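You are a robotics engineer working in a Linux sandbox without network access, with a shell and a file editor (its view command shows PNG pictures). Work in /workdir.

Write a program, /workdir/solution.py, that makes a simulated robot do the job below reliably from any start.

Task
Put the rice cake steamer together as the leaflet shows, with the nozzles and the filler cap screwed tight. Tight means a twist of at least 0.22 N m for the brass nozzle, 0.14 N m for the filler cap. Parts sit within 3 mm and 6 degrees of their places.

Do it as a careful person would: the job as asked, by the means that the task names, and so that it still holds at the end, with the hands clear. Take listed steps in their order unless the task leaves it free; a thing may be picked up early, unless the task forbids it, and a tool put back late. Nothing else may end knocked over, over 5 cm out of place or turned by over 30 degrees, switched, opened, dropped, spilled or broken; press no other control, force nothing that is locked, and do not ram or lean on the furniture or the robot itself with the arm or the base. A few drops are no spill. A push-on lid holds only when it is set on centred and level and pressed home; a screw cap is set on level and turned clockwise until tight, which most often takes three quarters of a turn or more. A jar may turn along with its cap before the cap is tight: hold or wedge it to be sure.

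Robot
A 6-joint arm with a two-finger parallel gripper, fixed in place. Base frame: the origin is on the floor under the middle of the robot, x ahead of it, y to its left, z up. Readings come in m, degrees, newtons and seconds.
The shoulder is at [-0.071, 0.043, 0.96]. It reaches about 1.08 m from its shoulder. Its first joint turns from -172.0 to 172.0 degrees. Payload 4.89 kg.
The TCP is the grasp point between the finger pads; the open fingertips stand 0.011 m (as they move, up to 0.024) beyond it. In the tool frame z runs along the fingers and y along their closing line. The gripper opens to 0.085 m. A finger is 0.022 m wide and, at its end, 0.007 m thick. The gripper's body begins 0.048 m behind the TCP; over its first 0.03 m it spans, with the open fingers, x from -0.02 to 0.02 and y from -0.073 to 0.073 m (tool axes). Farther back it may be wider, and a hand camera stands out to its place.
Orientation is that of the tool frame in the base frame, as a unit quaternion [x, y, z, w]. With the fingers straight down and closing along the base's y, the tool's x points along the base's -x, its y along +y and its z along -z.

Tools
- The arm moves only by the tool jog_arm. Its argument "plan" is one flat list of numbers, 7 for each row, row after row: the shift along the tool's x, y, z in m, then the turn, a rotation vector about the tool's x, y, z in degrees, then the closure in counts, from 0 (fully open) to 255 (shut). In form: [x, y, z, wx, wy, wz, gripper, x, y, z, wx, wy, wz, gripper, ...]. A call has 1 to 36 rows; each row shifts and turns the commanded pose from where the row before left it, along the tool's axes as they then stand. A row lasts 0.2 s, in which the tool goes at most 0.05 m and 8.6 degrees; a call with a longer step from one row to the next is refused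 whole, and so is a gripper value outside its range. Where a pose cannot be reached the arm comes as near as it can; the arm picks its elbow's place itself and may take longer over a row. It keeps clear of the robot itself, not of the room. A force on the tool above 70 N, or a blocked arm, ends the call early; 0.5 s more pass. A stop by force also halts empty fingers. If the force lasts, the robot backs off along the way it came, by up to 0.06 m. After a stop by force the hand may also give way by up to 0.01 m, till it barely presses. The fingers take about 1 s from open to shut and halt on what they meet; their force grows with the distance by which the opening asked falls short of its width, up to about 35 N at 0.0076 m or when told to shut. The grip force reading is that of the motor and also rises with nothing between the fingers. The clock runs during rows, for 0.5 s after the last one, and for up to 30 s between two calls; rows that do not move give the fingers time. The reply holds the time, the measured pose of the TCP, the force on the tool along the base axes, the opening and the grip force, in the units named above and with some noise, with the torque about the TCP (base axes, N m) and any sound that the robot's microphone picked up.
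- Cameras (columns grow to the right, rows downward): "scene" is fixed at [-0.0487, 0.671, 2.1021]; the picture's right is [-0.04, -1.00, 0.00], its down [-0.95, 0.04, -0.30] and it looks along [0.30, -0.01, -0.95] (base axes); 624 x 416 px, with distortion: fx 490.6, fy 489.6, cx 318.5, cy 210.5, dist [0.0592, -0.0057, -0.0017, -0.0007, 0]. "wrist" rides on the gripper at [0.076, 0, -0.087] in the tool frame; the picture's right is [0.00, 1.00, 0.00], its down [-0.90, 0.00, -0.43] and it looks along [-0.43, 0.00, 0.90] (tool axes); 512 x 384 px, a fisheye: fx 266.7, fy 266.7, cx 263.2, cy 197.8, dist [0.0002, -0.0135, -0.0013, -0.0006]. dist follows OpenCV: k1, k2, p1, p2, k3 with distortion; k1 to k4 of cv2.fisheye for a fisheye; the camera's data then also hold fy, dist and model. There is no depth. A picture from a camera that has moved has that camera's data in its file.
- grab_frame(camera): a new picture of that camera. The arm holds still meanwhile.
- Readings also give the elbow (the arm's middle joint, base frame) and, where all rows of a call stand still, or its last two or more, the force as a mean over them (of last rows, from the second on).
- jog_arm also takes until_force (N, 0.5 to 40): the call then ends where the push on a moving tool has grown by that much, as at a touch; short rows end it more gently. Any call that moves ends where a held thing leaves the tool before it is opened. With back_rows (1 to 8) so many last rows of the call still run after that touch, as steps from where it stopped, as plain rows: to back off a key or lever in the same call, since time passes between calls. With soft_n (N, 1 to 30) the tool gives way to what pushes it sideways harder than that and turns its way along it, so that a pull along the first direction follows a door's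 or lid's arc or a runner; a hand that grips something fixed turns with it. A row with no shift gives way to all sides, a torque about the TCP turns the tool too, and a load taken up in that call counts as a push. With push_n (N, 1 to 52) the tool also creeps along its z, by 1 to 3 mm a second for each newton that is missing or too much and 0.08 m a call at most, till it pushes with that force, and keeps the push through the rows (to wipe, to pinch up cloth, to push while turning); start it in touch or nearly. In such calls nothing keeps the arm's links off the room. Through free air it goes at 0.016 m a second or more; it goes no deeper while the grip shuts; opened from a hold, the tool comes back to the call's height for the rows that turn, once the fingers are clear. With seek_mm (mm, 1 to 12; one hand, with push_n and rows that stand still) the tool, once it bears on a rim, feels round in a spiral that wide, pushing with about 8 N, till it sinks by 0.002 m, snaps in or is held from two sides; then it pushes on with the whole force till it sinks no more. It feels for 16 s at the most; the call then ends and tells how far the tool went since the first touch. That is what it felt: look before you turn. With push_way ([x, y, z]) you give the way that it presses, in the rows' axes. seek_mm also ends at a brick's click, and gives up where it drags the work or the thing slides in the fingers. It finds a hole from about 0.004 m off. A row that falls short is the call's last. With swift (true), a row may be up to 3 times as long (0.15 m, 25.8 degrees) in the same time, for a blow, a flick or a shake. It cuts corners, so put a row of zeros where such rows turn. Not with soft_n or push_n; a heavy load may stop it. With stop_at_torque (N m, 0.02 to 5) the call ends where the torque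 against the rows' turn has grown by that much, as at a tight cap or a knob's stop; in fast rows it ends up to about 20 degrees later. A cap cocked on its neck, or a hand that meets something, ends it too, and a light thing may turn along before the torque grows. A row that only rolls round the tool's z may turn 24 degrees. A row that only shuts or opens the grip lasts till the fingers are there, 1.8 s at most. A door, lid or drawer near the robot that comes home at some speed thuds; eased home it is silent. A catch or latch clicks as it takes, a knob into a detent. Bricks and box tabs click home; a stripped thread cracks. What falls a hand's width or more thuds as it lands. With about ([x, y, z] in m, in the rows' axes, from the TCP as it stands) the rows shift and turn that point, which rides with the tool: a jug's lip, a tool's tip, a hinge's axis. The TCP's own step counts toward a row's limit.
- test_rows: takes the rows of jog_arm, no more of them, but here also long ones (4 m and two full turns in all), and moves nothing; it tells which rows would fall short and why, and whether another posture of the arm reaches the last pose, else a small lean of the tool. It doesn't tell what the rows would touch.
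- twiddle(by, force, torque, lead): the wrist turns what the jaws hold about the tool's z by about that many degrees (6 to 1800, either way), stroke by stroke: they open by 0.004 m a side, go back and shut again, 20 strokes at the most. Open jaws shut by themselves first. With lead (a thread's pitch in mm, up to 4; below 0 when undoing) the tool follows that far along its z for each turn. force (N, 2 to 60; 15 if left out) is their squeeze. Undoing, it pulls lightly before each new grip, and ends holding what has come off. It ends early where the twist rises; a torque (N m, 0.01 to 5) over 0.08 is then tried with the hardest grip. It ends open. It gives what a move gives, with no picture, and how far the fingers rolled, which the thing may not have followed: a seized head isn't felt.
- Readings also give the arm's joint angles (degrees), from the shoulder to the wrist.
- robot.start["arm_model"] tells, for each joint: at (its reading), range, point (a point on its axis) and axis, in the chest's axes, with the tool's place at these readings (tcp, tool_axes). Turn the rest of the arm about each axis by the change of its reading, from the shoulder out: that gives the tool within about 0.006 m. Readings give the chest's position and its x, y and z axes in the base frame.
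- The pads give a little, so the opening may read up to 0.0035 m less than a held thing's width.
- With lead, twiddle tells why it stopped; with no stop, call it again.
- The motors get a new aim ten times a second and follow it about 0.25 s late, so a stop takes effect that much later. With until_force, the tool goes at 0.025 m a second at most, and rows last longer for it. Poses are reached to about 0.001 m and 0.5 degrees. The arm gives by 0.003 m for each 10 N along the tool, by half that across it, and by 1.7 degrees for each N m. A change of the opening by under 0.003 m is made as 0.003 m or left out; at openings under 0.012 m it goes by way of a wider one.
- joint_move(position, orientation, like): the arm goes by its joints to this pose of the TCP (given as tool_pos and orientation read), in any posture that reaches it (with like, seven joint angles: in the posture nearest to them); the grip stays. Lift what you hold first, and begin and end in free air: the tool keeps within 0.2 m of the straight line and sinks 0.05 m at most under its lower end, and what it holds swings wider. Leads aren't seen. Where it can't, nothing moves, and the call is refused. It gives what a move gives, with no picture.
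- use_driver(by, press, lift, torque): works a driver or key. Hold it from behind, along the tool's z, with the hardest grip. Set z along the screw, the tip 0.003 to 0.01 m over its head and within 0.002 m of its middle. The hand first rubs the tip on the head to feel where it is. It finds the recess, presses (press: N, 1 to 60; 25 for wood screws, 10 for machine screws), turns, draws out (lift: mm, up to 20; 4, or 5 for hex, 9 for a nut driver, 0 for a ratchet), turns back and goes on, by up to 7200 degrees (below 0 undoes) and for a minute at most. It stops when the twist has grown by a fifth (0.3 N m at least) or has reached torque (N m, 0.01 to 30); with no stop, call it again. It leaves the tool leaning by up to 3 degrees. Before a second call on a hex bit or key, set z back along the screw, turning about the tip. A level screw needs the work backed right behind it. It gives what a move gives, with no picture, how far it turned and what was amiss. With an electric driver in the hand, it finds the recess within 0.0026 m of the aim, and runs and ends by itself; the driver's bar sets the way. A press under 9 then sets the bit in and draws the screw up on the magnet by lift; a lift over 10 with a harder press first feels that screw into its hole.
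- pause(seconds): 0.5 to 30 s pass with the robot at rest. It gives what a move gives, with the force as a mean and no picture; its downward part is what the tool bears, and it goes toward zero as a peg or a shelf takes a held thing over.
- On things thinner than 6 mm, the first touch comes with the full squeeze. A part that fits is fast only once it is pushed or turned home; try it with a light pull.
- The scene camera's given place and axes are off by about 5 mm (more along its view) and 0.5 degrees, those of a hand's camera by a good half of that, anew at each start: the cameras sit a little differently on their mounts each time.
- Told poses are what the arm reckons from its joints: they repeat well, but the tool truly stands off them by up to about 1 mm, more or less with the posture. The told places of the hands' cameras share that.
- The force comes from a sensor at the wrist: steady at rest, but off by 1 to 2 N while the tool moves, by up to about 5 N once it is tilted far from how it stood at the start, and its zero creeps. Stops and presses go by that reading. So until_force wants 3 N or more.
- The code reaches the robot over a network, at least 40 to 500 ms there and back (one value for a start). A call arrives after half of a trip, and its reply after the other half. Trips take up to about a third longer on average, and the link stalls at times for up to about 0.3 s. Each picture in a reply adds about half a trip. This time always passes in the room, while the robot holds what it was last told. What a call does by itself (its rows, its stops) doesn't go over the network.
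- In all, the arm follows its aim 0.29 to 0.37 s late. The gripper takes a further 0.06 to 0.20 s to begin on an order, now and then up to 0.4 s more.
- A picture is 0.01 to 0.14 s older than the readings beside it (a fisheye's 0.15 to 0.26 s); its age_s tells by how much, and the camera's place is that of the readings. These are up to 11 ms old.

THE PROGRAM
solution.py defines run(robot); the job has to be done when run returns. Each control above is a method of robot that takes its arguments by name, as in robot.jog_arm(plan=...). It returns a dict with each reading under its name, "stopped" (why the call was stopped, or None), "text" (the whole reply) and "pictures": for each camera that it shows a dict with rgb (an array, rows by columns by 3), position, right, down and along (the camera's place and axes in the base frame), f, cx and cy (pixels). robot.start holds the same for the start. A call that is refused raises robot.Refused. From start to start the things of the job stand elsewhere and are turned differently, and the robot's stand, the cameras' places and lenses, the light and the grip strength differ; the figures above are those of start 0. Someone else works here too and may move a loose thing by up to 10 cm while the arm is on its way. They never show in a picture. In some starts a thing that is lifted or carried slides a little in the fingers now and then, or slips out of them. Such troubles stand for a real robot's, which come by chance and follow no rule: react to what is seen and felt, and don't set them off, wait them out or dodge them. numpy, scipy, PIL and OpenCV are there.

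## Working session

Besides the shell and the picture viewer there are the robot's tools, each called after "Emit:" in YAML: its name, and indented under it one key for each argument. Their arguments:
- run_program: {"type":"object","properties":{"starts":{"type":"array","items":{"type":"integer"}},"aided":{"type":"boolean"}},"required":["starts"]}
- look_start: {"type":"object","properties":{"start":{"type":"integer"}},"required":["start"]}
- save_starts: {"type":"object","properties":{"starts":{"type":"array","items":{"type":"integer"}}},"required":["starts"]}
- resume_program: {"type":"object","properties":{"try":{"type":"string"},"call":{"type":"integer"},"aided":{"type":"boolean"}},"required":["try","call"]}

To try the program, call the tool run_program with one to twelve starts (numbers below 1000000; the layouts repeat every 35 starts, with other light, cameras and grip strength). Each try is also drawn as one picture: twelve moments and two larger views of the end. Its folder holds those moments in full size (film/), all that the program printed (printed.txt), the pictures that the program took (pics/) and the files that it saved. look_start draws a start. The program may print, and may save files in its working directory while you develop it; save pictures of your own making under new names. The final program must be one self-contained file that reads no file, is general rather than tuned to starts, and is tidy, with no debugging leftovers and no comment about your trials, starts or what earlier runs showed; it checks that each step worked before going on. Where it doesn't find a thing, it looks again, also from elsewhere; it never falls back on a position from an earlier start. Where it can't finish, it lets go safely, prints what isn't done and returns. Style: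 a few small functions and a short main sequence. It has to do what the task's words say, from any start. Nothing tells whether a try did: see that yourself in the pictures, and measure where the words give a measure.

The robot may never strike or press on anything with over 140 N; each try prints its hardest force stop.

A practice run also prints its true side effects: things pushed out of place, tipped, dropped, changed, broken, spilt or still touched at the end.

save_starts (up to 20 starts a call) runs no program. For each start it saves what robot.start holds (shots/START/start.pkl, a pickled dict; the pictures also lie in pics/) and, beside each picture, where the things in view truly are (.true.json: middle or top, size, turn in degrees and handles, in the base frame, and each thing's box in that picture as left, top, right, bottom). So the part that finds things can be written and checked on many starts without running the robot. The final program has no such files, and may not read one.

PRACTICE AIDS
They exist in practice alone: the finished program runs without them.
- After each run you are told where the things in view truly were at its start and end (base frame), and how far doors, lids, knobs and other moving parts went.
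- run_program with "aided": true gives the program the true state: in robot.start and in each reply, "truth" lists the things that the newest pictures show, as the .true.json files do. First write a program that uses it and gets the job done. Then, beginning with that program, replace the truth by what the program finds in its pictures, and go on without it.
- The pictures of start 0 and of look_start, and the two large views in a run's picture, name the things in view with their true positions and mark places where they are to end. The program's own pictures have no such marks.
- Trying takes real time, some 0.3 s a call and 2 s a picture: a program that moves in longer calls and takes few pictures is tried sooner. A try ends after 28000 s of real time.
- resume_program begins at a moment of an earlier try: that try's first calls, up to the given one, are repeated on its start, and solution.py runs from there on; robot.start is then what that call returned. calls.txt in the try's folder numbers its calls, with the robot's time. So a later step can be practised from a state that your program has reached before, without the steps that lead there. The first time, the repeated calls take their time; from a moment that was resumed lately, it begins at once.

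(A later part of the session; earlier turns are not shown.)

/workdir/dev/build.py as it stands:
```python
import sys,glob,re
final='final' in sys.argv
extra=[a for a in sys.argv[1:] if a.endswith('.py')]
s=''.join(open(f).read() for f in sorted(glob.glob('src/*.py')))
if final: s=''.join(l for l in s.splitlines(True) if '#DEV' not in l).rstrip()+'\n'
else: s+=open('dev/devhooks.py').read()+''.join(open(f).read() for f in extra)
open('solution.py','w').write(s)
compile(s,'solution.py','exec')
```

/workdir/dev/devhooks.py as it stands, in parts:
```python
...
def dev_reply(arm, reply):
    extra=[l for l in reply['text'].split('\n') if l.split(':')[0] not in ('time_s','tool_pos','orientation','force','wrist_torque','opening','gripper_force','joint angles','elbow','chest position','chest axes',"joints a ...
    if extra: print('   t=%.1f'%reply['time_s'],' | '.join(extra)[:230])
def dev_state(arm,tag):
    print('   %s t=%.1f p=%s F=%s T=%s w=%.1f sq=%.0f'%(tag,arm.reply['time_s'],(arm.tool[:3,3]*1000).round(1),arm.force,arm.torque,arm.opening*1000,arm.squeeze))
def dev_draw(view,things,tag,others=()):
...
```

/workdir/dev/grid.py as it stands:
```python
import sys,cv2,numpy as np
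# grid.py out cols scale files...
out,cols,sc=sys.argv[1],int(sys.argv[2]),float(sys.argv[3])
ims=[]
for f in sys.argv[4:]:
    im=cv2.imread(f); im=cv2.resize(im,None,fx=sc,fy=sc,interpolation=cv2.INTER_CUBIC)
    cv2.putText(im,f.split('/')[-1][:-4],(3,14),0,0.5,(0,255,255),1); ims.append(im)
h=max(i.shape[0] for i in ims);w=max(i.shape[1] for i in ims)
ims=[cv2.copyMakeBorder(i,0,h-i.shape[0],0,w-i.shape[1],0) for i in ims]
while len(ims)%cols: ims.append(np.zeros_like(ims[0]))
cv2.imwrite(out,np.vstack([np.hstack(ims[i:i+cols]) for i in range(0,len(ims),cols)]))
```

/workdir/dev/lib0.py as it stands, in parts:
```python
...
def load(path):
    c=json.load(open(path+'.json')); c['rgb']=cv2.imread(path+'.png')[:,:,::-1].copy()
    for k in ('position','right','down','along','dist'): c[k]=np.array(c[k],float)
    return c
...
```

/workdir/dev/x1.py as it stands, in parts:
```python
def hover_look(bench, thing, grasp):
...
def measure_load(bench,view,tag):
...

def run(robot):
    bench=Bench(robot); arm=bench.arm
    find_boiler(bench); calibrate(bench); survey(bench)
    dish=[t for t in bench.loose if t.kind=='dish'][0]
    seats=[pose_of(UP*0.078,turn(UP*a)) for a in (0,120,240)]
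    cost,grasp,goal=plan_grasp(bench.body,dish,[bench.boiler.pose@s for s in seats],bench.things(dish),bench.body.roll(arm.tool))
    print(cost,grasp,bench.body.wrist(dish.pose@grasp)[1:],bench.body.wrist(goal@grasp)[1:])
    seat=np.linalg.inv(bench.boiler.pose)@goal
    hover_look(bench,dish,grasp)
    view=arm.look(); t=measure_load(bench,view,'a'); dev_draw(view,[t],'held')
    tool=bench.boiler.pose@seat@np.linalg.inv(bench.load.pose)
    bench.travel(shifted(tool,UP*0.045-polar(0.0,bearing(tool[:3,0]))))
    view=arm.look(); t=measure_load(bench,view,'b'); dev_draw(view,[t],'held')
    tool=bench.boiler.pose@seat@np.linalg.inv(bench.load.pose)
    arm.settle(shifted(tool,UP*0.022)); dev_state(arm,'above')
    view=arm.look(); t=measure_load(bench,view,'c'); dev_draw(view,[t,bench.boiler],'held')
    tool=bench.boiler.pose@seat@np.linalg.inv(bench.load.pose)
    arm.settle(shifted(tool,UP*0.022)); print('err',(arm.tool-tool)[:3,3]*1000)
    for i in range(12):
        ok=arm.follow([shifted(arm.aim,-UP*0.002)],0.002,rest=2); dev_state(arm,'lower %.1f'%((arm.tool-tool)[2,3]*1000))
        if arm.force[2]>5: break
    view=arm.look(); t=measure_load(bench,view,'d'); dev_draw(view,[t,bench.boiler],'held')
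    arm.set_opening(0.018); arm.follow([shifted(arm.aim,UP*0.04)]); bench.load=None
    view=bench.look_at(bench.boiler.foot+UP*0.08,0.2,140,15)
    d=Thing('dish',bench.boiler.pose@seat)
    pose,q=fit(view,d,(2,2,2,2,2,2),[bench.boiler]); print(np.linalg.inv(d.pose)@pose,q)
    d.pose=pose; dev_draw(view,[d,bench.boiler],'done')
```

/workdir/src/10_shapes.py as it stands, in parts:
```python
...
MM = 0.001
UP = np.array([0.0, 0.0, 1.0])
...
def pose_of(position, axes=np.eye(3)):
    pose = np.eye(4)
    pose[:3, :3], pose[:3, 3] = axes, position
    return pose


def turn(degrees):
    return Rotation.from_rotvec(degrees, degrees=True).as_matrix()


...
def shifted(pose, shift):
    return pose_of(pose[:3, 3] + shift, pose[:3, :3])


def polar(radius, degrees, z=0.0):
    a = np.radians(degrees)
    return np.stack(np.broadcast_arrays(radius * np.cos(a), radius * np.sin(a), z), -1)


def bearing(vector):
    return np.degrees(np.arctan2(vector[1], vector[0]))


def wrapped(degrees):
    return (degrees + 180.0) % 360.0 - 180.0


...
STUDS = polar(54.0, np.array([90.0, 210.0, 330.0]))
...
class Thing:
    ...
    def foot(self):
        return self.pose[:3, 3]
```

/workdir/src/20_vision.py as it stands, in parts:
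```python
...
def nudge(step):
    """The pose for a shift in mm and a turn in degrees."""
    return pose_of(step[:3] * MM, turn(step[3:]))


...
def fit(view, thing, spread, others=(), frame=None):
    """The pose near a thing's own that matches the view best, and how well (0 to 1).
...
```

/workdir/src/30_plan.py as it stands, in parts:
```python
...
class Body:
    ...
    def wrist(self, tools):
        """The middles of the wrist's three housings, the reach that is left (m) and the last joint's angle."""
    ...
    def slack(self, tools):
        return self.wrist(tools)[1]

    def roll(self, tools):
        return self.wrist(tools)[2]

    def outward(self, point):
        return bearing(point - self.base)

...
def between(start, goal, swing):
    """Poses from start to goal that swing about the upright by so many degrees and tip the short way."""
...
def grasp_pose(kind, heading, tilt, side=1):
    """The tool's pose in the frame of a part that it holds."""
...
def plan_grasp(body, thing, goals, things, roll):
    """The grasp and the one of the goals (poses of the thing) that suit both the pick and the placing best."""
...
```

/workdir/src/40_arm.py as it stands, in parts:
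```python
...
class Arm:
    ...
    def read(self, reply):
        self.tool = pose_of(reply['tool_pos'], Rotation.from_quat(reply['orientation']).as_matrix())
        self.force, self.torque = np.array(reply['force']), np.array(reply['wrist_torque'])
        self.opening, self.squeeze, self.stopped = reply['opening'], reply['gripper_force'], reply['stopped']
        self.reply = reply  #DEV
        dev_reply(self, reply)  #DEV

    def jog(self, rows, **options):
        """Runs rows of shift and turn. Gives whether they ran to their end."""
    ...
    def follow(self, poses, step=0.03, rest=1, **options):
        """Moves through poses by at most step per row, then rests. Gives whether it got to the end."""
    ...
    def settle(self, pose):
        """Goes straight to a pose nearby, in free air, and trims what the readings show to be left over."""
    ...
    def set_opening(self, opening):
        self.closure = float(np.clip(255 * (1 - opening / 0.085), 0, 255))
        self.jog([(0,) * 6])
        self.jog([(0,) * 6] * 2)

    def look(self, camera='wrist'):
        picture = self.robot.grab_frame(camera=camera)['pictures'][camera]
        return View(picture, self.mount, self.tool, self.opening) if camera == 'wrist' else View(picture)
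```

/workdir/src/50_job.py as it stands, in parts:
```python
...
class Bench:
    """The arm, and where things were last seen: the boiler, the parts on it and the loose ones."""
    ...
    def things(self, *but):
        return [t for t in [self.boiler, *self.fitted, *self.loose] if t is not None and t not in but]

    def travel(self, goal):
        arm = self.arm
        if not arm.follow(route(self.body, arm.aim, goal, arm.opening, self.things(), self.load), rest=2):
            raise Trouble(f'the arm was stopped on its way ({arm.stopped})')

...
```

View /workdir/dev/a.png

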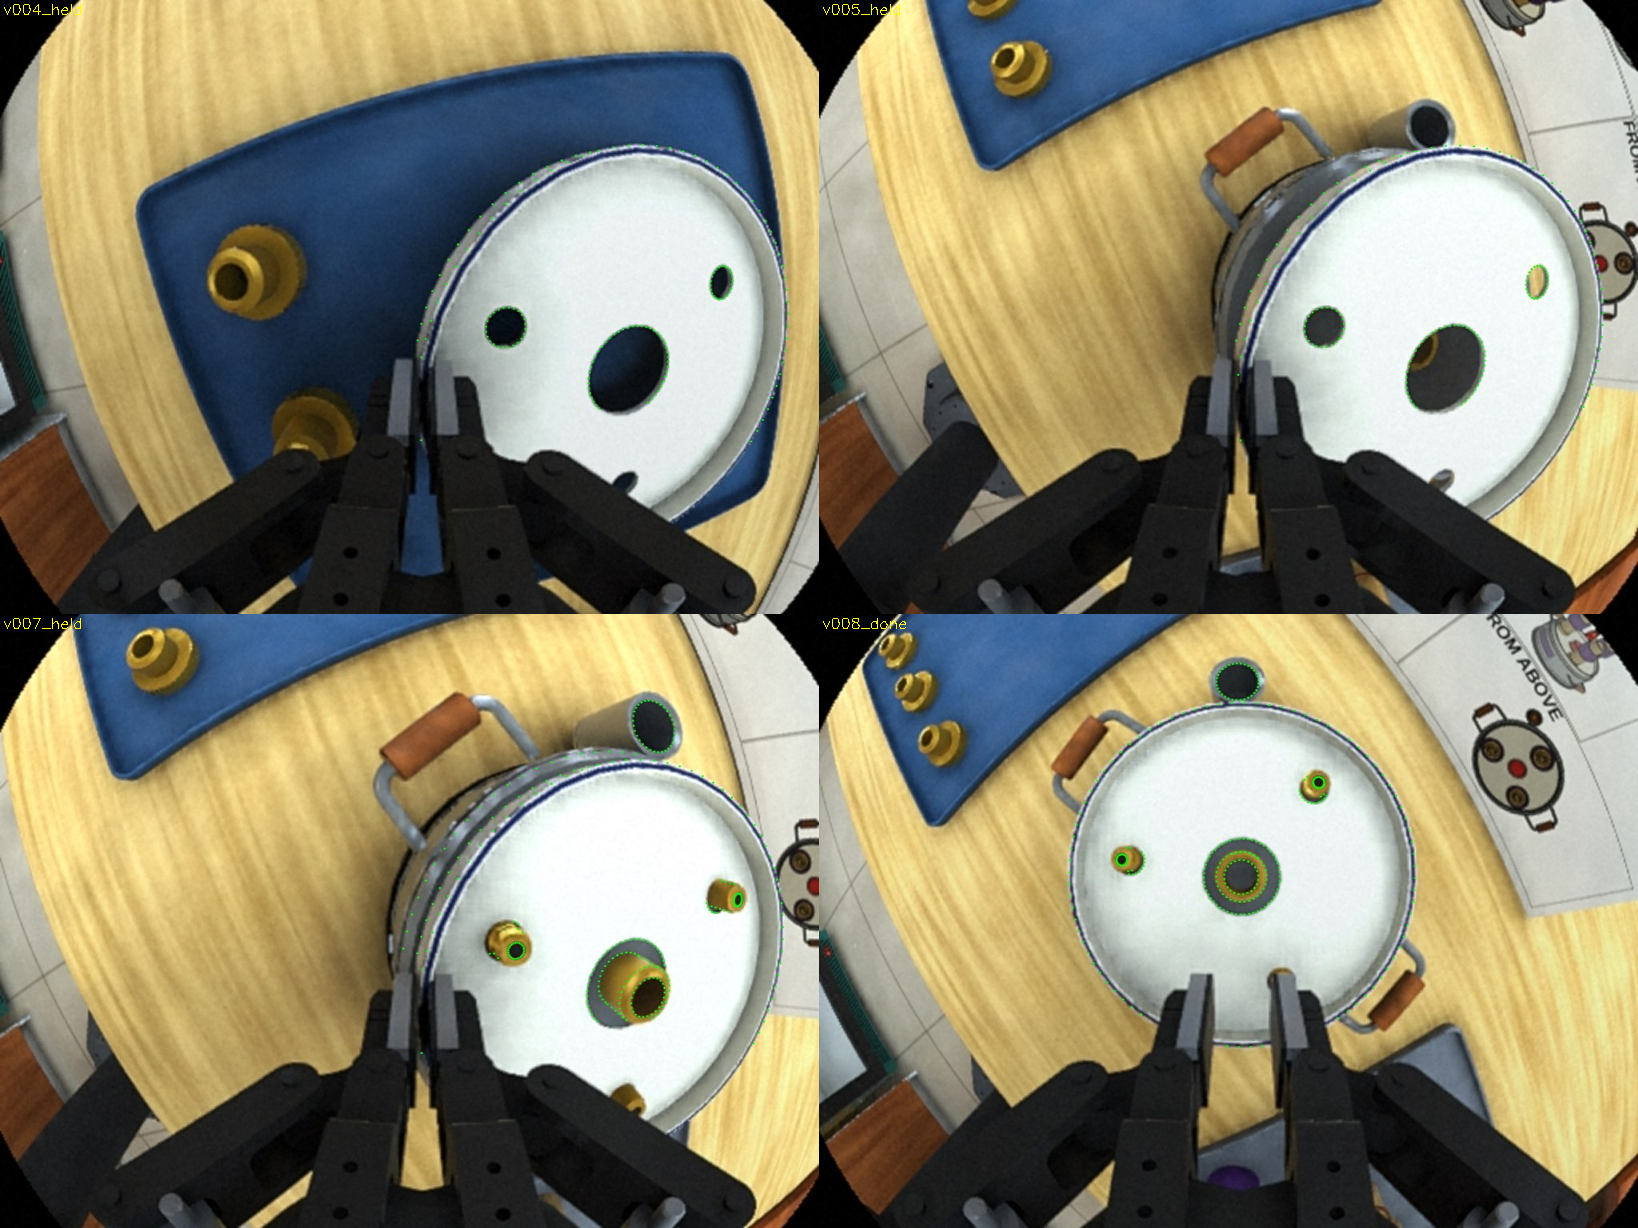

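```bash
cd /workdir; tail -3 runs/007_start0/calls.txt; cat >> dev/devhooks.py <<'E'

class Counted:
    def __init__(s,robot,n=0,start=None): s._r=robot; s.n=n; s.start=start or robot.start; s.last=robot.start
    def __getattr__(s,name):
        f=getattr(s._r,name)
        def g(**k):
            s.n+=1; r=f(**k)
            if 'tool_pos' in r: s.last=r
            return r
        return g
def dev_save(bench,tag):
    a=bench.arm
    st=dict(n=a.robot.n,start=a.robot.start,last={k:v for k,v in a.robot.last.items() if k!='pictures'},mount=a.mount,aim=a.aim,closure=a.closure,boiler=bench.boiler.pose,fitted=[(t.kind,t.pose) for t in bench.fitted],loose=[(t.kind,t.pose) for t in bench.loose],load=(bench.load.kind,bench.load.pose) if bench.load else None)
    _pk.dump(st,open('state_%d.pkl'%a.robot.n,'wb')); print('== saved',tag,'call',a.robot.n)
def dev_load(robot,path):
    st=_pk.load(open(path,'rb'))
    bench=Bench(Counted(robot,st['n'],st['start'])); a=bench.arm
    a.read(st['last']); a.robot.last=st['last']; a.mount,a.aim,a.closure=st['mount'],st['aim'],st['closure']
    bench.boiler=Thing('boiler',st['boiler']); bench.fitted=[Thing(*t) for t in st['fitted']]; bench.loose=[Thing(*t) for t in st['loose']]; bench.load=Thing(*st['load']) if st['load'] else None
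    return bench
E
python3 - <<'E'
s=open('dev/x1.py').read()
s=s[:s.index('def run(')]
s+='''
def run(robot):
    start=_pk.load(open('/workdir/shots/0/start.pkl','rb'))
    v=_pk.load(open('/workdir/runs/007_start0/v008_done.pkl','rb'))
    bench=Bench(Counted(robot,49,start)); arm=bench.arm
    arm.closure=200.0
    arm.jog([(0,)*6]); arm.aim=arm.tool
    arm.mount=nudge(np.array([0.11,-1.09,-2.39,-0.31,-0.27,-0.28]))
    bench.boiler=Thing(*v['things'][1]); bench.fitted=[Thing('dish',bench.boiler.pose@pose_of(UP*0.078))]
    bench.loose=[Thing(*t) for t in _pk.load(open('/workdir/runs/007_start0/v002_loose.pkl','rb'))['things'] if t[0]!='dish' and t[1][1,3]<0.86 or t[0]=='nozzle']
    noz=min([t for t in bench.loose if t.kind=='nozzle'],key=lambda t:t.foot[1])
    seat=pose_of((STUDS[2]+UP*81)*MM)
    goals=[bench.boiler.pose@seat@pose_of(0*UP,turn(UP*a)) for a in range(0,360,10)]
    cost,grasp,goal=plan_grasp(bench.body,noz,goals,bench.things(noz),bench.body.roll(arm.tool))
    print(cost,grasp,bench.body.wrist(noz.pose@grasp)[1:],bench.body.wrist(goal@grasp)[1:])
    seat=np.linalg.inv(bench.boiler.pose)@goal
    hover_look(bench,noz,grasp)
    tool=bench.boiler.pose@seat@np.linalg.inv(bench.load.pose)
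    bench.travel(shifted(tool,UP*0.04-polar(0.03,bearing(tool[:3,0]))))
    view=arm.look(); t=measure_load(bench,view,'b')
    pose,q=fit(view,bench.boiler,(2,2,0.2,0,0,1),bench.fitted+[t]); print('boiler',np.linalg.inv(bench.boiler.pose)@pose,q); bench.boiler.pose=pose
    dev_draw(view,[t,bench.boiler],'held',bench.fitted)
    tool=bench.boiler.pose@seat@np.linalg.inv(bench.load.pose)
    arm.settle(shifted(tool,UP*0.017)); print('err',(arm.tool-tool)[:3,3]*1000)
    dev_save(bench,'above')
    for i in range(24):
        ok=arm.follow([shifted(arm.aim,-UP*0.001)],0.002,rest=2); dev_state(arm,'lower %.1f'%((arm.tool-tool)[2,3]*1000))
        if arm.force[2]>5: break
    view=arm.look(); t=measure_load(bench,view,'d'); dev_draw(view,[t,bench.boiler],'held',bench.fitted)
    dev_save(bench,'set')
    axis=(arm.tool@bench.load.pose)[:3,3]
    for i in range(30):
        R=turn(-UP*10); nxt=pose_of(axis-R@axis,R)@arm.aim
        if bench.body.slack(nxt)<0.008 or abs(bench.body.roll(nxt))>168: break
        arm.follow([nxt],rest=2); dev_state(arm,'turn %d'%(10*i+10))
        if abs(arm.torque[2])>0.35: break
    dev_save(bench,'turned')
'''
open('dev/x2.py','w').write(s)
s=open('dev/devhooks.py').read()
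s=s.replace("('time_s','tool_pos',","('time_s','mean force','tool_pos',")
open('dev/devhooks.py','w').write(s)
E
python3 dev/build.py dev/x2.py
```

```text
47 92.1 s jog_arm
48 94.6 s jog_arm
49 94.7 s grab_frame
```

Emit:
resume_program:
  try: "007_start0"
  call: 49

```text
start 0: the program ran to its end; ended at 144 s after 33 calls; force stops 0; side effects: boiler nozzle2 is still touched; picture: runs/008_start0/film.png
truly, at the start (base frame, m): steamer boiler middle [0.463, 0.773, 0.788], turned -26.0 degrees; drip dish middle [0.248, 0.969, 0.752], turned -16.0 degrees; bamboo tube middle [0.575, 0.575, 0.799], turned -47.0 degrees; rattan sleeve middle [0.511, 0.515, 0.764], turned -47.0 degrees; bamboo tube middle [0.624, 0.522, 0.799], turned -7.0 degrees; rattan sleeve middle [0.56, 0.463, 0.764], turned -47.0 degrees; bamboo tube middle [0.673, 0.469, 0.799], turned 33.0 degrees; rattan sleeve middle [0.602, 0.415, 0.764], turned 51.0 degrees; push stick middle [0.72, 0.543, 0.813], turned -47.0 degrees; brass nozzle middle [0.11, 0.917, 0.76], turned -41.0 degrees; brass nozzle middle [0.163, 0.871, 0.76], turned -41.0 degrees; brass nozzle middle [0.215, 0.825, 0.76], turned -41.0 degrees; filler cap middle [0.652, 0.617, 0.755], turned -47.0 degrees
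truly, at the end (base frame, m): steamer boiler middle [0.462, 0.773, 0.788], turned -26.0 degrees; drip dish middle [0.462, 0.77, 0.826], turned -27.0 degrees; bamboo tube middle [0.575, 0.575, 0.799], turned -47.0 degrees; rattan sleeve middle [0.511, 0.515, 0.764], turned -47.0 degrees; bamboo tube middle [0.624, 0.522, 0.799], turned -7.0 degrees; rattan sleeve middle [0.56, 0.463, 0.764], turned -47.0 degrees; bamboo tube middle [0.673, 0.469, 0.799], turned 33.0 degrees; rattan sleeve middle [0.602, 0.415, 0.764], turned 51.0 degrees; push stick middle [0.72, 0.543, 0.813], turned -47.0 degrees; brass nozzle middle [0.11, 0.917, 0.76], turned -41.0 degrees; brass nozzle middle [0.163, 0.871, 0.76], turned -41.0 degrees; brass nozzle middle [0.491, 0.726, 0.842], turned -102.0 degrees; filler cap middle [0.652, 0.617, 0.755], turned -47.0 degrees; bamboo tube tray middle [0.62, 0.519, 0.752], turned -47.0 degrees; leaflet middle [0.597, 1.004, 0.873], turned -44.0 degrees; drip dish tray middle [0.222, 0.939, 0.747], turned -41.0 degrees
0.2 -1.3] T=[ 0.03 -0.03  0.01] w=22.1 sq=34
load nozzle shift [-0.39 -0.12  0.06] turn [-0.04 -0.9   0.  ] lean 1.12 0.862500011920929
boiler [[ 1.     -0.0011  0.     -0.0003]
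 [ 0.0011  1.      0.     -0.    ]
 [ 0.      0.      1.      0.0001]
 [ 0.      0.      0.      1.    ]] 0.9811320900917053
err [ 0.0073 -0.0362 16.6194]
== saved above call 60
   lower 15.6 t=117.1 p=[492.9 724.1 875.2] F=[ 0.  -0.6 -1.3] T=[0.09 0.02 0.01] w=22.1 sq=35
   lower 14.3 t=118.4 p=[492.9 723.9 873.9] F=[ 0.  -0.1 -1.3] T=[0.02 0.03 0.02] w=22.1 sq=35
   lower 13.9 t=119.7 p=[492.9 723.9 873.5] F=[-0.3 -0.1 -1.3] T=[ 0.02 -0.02  0.01] w=22.1 sq=34
   lower 12.5 t=121.0 p=[492.9 724.1 872.1] F=[-0.2 -0.3 -1.4] T=[ 0.05 -0.01  0.02] w=22.1 sq=35
   lower 11.6 t=122.3 p=[492.8 724.3 871.2] F=[-0.2 -0.5 -1.5] T=[ 0.08 -0.02  0.01] w=22.1 sq=35
   lower 10.2 t=123.5 p=[493.  724.3 869.8] F=[-0.3 -0.1 -1.7] T=[ 0.03 -0.02  0.02] w=22.1 sq=35
   lower 9.8 t=124.8 p=[493.1 724.3 869.4] F=[ 0.2 -0.4 -1.8] T=[0.06 0.05 0.03] w=22.1 sq=35
   lower 8.4 t=126.1 p=[492.8 724.2 868. ] F=[-0.7 -0.3 -1.6] T=[ 0.05 -0.08  0.  ] w=22.1 sq=35
   lower 7.6 t=127.4 p=[492.9 723.6 867.2] F=[-0.3 -0.2 -1.8] T=[ 0.05 -0.02  0.01] w=22.1 sq=35
   lower 6.6 t=128.7 p=[492.7 723.7 866.2] F=[-0.3 -0.1 -1.4] T=[ 0.01 -0.02  0.01] w=22.1 sq=35
   lower 5.2 t=130.0 p=[492.7 723.6 864.8] F=[-0.7 -1.2 -2.3] T=[0.02 0.01 0.02] w=22.1 sq=35
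   lower 5.2 t=131.3 p=[492.7 723.6 864.8] F=[-0.3 -0.3 -0.2] T=[0.   0.01 0.02] w=22.1 sq=34
   lower 5.2 t=132.6 p=[492.7 723.6 864.8] F=[-0.3 -0.4  2.5] T=[0.06 0.03 0.  ] w=22.1 sq=35
   lower 5.2 t=133.9 p=[492.8 723.6 864.8] F=[-3.2 -1.   4.4] T=[ 0.03  0.01 -0.01] w=22.1 sq=34
   lower 5.2 t=135.2 p=[492.8 723.6 864.8] F=[-3.7 -1.2  6.3] T=[ 0.    0.03 -0.01] w=22.1 sq=35
load nozzle shift [ 0.06  0.06 -1.38] turn [ 0.06 -1.33 -0.  ] lean 1.47 0.9054511189460754
== saved set call 76
   turn 10 t=136.9 p=[492.4 723.3 864.7] F=[-2.8 -0.7  6. ] T=[0.   0.07 0.06] w=21.6 sq=35
   turn 20 t=138.4 p=[492.  722.7 864.4] F=[-1.2 -0.5  6.1] T=[0.   0.13 0.05] w=21.6 sq=35
   turn 30 t=139.9 p=[491.5 722.6 864.4] F=[-4.3 -0.5  5.7] T=[-0.06  0.    0.05] w=21.6 sq=35
   turn 40 t=141.4 p=[490.9 722.8 864.2] F=[-3.2 -1.1  5.6] T=[-0.08  0.03  0.06] w=21.6 sq=35
   turn 50 t=142.9 p=[490.4 722.9 864.1] F=[-2.3 -1.   5.9] T=[-0.05  0.01  0.04] w=21.6 sq=35
   turn 60 t=144.4 p=[489.9 723.  864.3] F=[-3.3 -0.9  6.6] T=[-0.04  0.    0.04] w=21.6 sq=34
== saved turned call 82
```

```bash
cd /workdir; python3 - <<'E'
s=open('dev/x1.py').read()
s=s[:s.index('def run(')]
s+='''
def run(robot):
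    bench=dev_load(robot,'/workdir/runs/008_start0/state_82.pkl'); arm=bench.arm
    noz=Thing('nozzle',bench.boiler.pose@pose_of((STUDS[2]+UP*85.5)*MM)); bench.load=None
    total=60
    for k in range(3):
        arm.set_opening(0.032); dev_state(arm,'open')
        h=bench.body.outward(noz.foot)+180+140
        tool=pose_of(noz.foot)@grasp_pose('nozzle',h,0)
        rough=bench.body.roll(arm.tool)-bench.body.roll(tool)
        sw=rough+wrapped(bearing(tool[:3,1])-bearing(arm.aim[:3,1])-rough)
        up=UP*0.025
        arm.follow([shifted(arm.aim,up)]+between(shifted(arm.aim,up),shifted(tool,up),sw),rest=2)
        view=arm.look(); pose,q=fit(view,noz,(1,1,2,0,0,0),bench.fitted); print('seen',(np.linalg.inv(bench.boiler.pose)@pose)[:3,3]*1000,q); dev_draw(view,[Thing('nozzle',pose)],'noz')
        arm.settle(tool); arm.set_opening(0); dev_state(arm,'shut')
        for i in range(14):
            arm.jog([(0,0,0,0,0,10)]*2+[(0,)*6]*2,push_n=3); total+=20
            dev_state(arm,'turn %d'%total)
            if abs(arm.torque[2])>0.2: break
        if abs(arm.torque[2])>0.2: break
        noz.pose[2,3]+=arm.tool[2,3]-tool[2,3]
    dev_save(bench,'rise')
    for i in range(12):
        arm.jog([(0,0,0,0,0,2)]+[(0,)*6]*2); total+=2
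        dev_state(arm,'turn %d %.1f'%(total,bearing(arm.tool[:3,0])))
        if abs(arm.torque[2])>0.6: break
    arm.set_opening(0.032); dev_state(arm,'open')
    arm.follow([shifted(arm.aim,up)],rest=2)
    view=arm.look(); pose,q=fit(view,noz,(1,1,2,0,0,0),bench.fitted); print('seen',(np.linalg.inv(bench.boiler.pose)@pose)[:3,3]*1000,q); dev_draw(view,[Thing('nozzle',pose)],'noz')
'''
open('dev/x2.py','w').write(s)
E
python3 dev/build.py dev/x2.py; R=runs/008_start0; head -8 $R/printed.txt | cut -c1-200; python3 dev/grid.py dev/a.png 2 1 $R/v00[23]*.jpg
```

```text
7.078090679492834 [[-0.6365  0.766  -0.0895  0.0015]
 [ 0.7586  0.6428  0.1066 -0.0018]
 [ 0.1392  0.     -0.9903  0.0398]
 [ 0.      0.      0.      1.    ]] (np.float64(0.10773209370104897), np.float64(118.175039890149)) (np.float64(0.08470497564911228), np.float64(104.06264221927385))
pick nozzle [215.5 825.6 743.4] 0.9137247204780579
   above t=102.1 p=[217.2 823.4 822. ] F=[0.  0.1 0.3] T=[-0.01  0.02  0.03] w=38.1 sq=0
   down t=104.6 p=[216.9 823.3 782.4] F=[ 0.3 -0.2 -0.2] T=[0.04 0.07 0.03] w=38.1 sq=0
   shut t=107.0 p=[216.9 823.3 782.5] F=[ 0.3 -0.4  0. ] T=[0.05 0.08 0.03] w=22.1 sq=35
```

Emit:
resume_program:
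  try: "008_start0"
  call: 82

```text
start 0: the program ran to its end; ended at 285 s after 84 calls; force stops 0; side effects: none; picture: runs/009_start0/film.png
truly, at the start (base frame, m): steamer boiler middle [0.463, 0.773, 0.788], turned -26.0 degrees; drip dish middle [0.248, 0.969, 0.752], turned -16.0 degrees; bamboo tube middle [0.575, 0.575, 0.799], turned -47.0 degrees; rattan sleeve middle [0.511, 0.515, 0.764], turned -47.0 degrees; bamboo tube middle [0.624, 0.522, 0.799], turned -7.0 degrees; rattan sleeve middle [0.56, 0.463, 0.764], turned -47.0 degrees; bamboo tube middle [0.673, 0.469, 0.799], turned 33.0 degrees; rattan sleeve middle [0.602, 0.415, 0.764], turned 51.0 degrees; push stick middle [0.72, 0.543, 0.813], turned -47.0 degrees; brass nozzle middle [0.11, 0.917, 0.76], turned -41.0 degrees; brass nozzle middle [0.163, 0.871, 0.76], turned -41.0 degrees; brass nozzle middle [0.215, 0.825, 0.76], turned -41.0 degrees; filler cap middle [0.652, 0.617, 0.755], turned -47.0 degrees
truly, at the end (base frame, m): steamer boiler middle [0.463, 0.773, 0.788], turned -26.0 degrees; drip dish middle [0.462, 0.77, 0.826], turned -26.0 degrees; bamboo tube middle [0.575, 0.575, 0.799], turned -47.0 degrees; rattan sleeve middle [0.511, 0.515, 0.764], turned -47.0 degrees; bamboo tube middle [0.624, 0.522, 0.799], turned -7.0 degrees; rattan sleeve middle [0.56, 0.463, 0.764], turned -47.0 degrees; bamboo tube middle [0.673, 0.469, 0.799], turned 33.0 degrees; rattan sleeve middle [0.602, 0.415, 0.764], turned 51.0 degrees; push stick middle [0.72, 0.543, 0.813], turned -47.0 degrees; brass nozzle middle [0.11, 0.917, 0.76], turned -41.0 degrees; brass nozzle middle [0.163, 0.871, 0.76], turned -41.0 degrees; brass nozzle middle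 [0.492, 0.726, 0.838], turned 119.0 degrees; filler cap middle [0.652, 0.617, 0.755], turned -47.0 degrees; bamboo tube tray middle [0.62, 0.519, 0.752], turned -47.0 degrees; leaflet middle [0.597, 1.004, 0.873], turned -44.0 degrees; drip dish tray middle [0.222, 0.939, 0.747], turned -41.0 degrees
1.4 725.9 859.5] F=[-1.  -2.7  3.5] T=[-0.23  0.03  0.05] w=22.1 sq=34
   turn 700 t=250.2 p=[491.4 725.8 859.4] F=[-1.  -3.6  2.6] T=[-0.01 -0.02  0.05] w=22.1 sq=35
   turn 720 t=251.7 p=[491.3 725.8 859.3] F=[-1.1 -3.1  3. ] T=[-0.05 -0.01  0.06] w=22.1 sq=34
   turn 740 t=253.2 p=[491.4 725.7 859.2] F=[-0.6 -2.9  3.1] T=[-0.08  0.06  0.05] w=22.1 sq=35
   turn 760 t=254.7 p=[491.3 725.8 859.1] F=[-0.5 -3.7  2.7] T=[0.   0.07 0.03] w=21.6 sq=34
   turn 780 t=256.2 p=[491.6 726.1 859. ] F=[ 0.1 -0.7  2.9] T=[-0.13 -0.01  0.05] w=21.6 sq=35
   turn 800 t=257.7 p=[491.8 726.  858.9] F=[-0.8 -4.   2.7] T=[ 0.08 -0.05  0.06] w=21.6 sq=35
   turn 820 t=259.1 p=[491.8 725.9 858.8] F=[-0.9 -3.7  2.8] T=[ 0.04 -0.05  0.06] w=21.6 sq=35
   turn 840 t=260.6 p=[491.8 725.8 858.7] F=[ 0.3 -2.4  0.7] T=[-0.3   0.06 -0.02] w=21.6 sq=35
   turn 860 t=262.1 p=[491.8 725.6 858.6] F=[-0.5 -3.4  2.7] T=[-0.22 -0.02  0.05] w=21.6 sq=35
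   turn 880 t=263.6 p=[491.7 725.5 858.5] F=[-0.5 -3.4  4.7] T=[-0.28  0.04  0.05] w=21.6 sq=35
   turn 900 t=265.1 p=[491.6 725.5 858.4] F=[-0.9 -4.2  2.3] T=[-0.07 -0.03  0.06] w=21.6 sq=35
== saved rise call 150
   turn 902 97.4 t=266.5 p=[491.6 725.4 858.4] F=[-0.7 -4.6  2.9] T=[-0.05  0.    0.04] w=21.6 sq=35
   turn 904 95.4 t=267.8 p=[491.5 725.5 858.4] F=[-0.5 -4.2  2.9] T=[-0.06  0.01  0.03] w=21.6 sq=35
   turn 906 93.6 t=269.2 p=[491.5 725.4 858.4] F=[-0.4 -4.5  2.7] T=[-0.07  0.06  0.04] w=21.6 sq=35
   turn 908 91.5 t=270.5 p=[491.5 725.5 858.4] F=[-0.6 -4.3  2.6] T=[-0.02  0.02  0.06] w=21.6 sq=35
   turn 910 89.5 t=271.8 p=[491.5 725.5 858.4] F=[-0.5 -4.4  2.7] T=[-0.01  0.03  0.05] w=21.6 sq=35
   turn 912 87.6 t=273.1 p=[491.5 725.4 858.4] F=[-0.5 -4.4  3. ] T=[-0.01  0.04  0.04] w=21.6 sq=34
   turn 914 85.5 t=274.4 p=[491.5 725.5 858.3] F=[-0.1 -4.7  2.7] T=[0.02 0.07 0.06] w=21.6 sq=35
   turn 916 83.5 t=275.6 p=[491.5 725.5 858.3] F=[-0.6 -4.3  3.2] T=[-0.03 -0.01  0.06] w=21.6 sq=34
   turn 918 81.4 t=276.9 p=[491.4 725.5 858.3] F=[-0.8 -4.3  3.3] T=[-0.04 -0.05  0.05] w=21.6 sq=35
   turn 920 79.6 t=278.2 p=[491.4 725.5 858.3] F=[-0.7 -4.5  3. ] T=[-0.02  0.    0.06] w=21.6 sq=35
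   turn 922 77.5 t=279.5 p=[491.4 725.5 858.3] F=[-0.8 -3.9  3.3] T=[-0.08 -0.04  0.04] w=21.6 sq=35
   turn 924 75.3 t=280.8 p=[491.4 725.5 858.3] F=[-1.  -4.4  2.7] T=[-0.03 -0.03  0.06] w=21.6 sq=35
   open t=283.4 p=[491.4 725.5 858.3] F=[-0.3 -0.1  0.2] T=[ 0.01 -0.04  0.03] w=32.0 sq=0
seen [ 47.0845 -27.5437  81.3627] 0.9204576015472412
```

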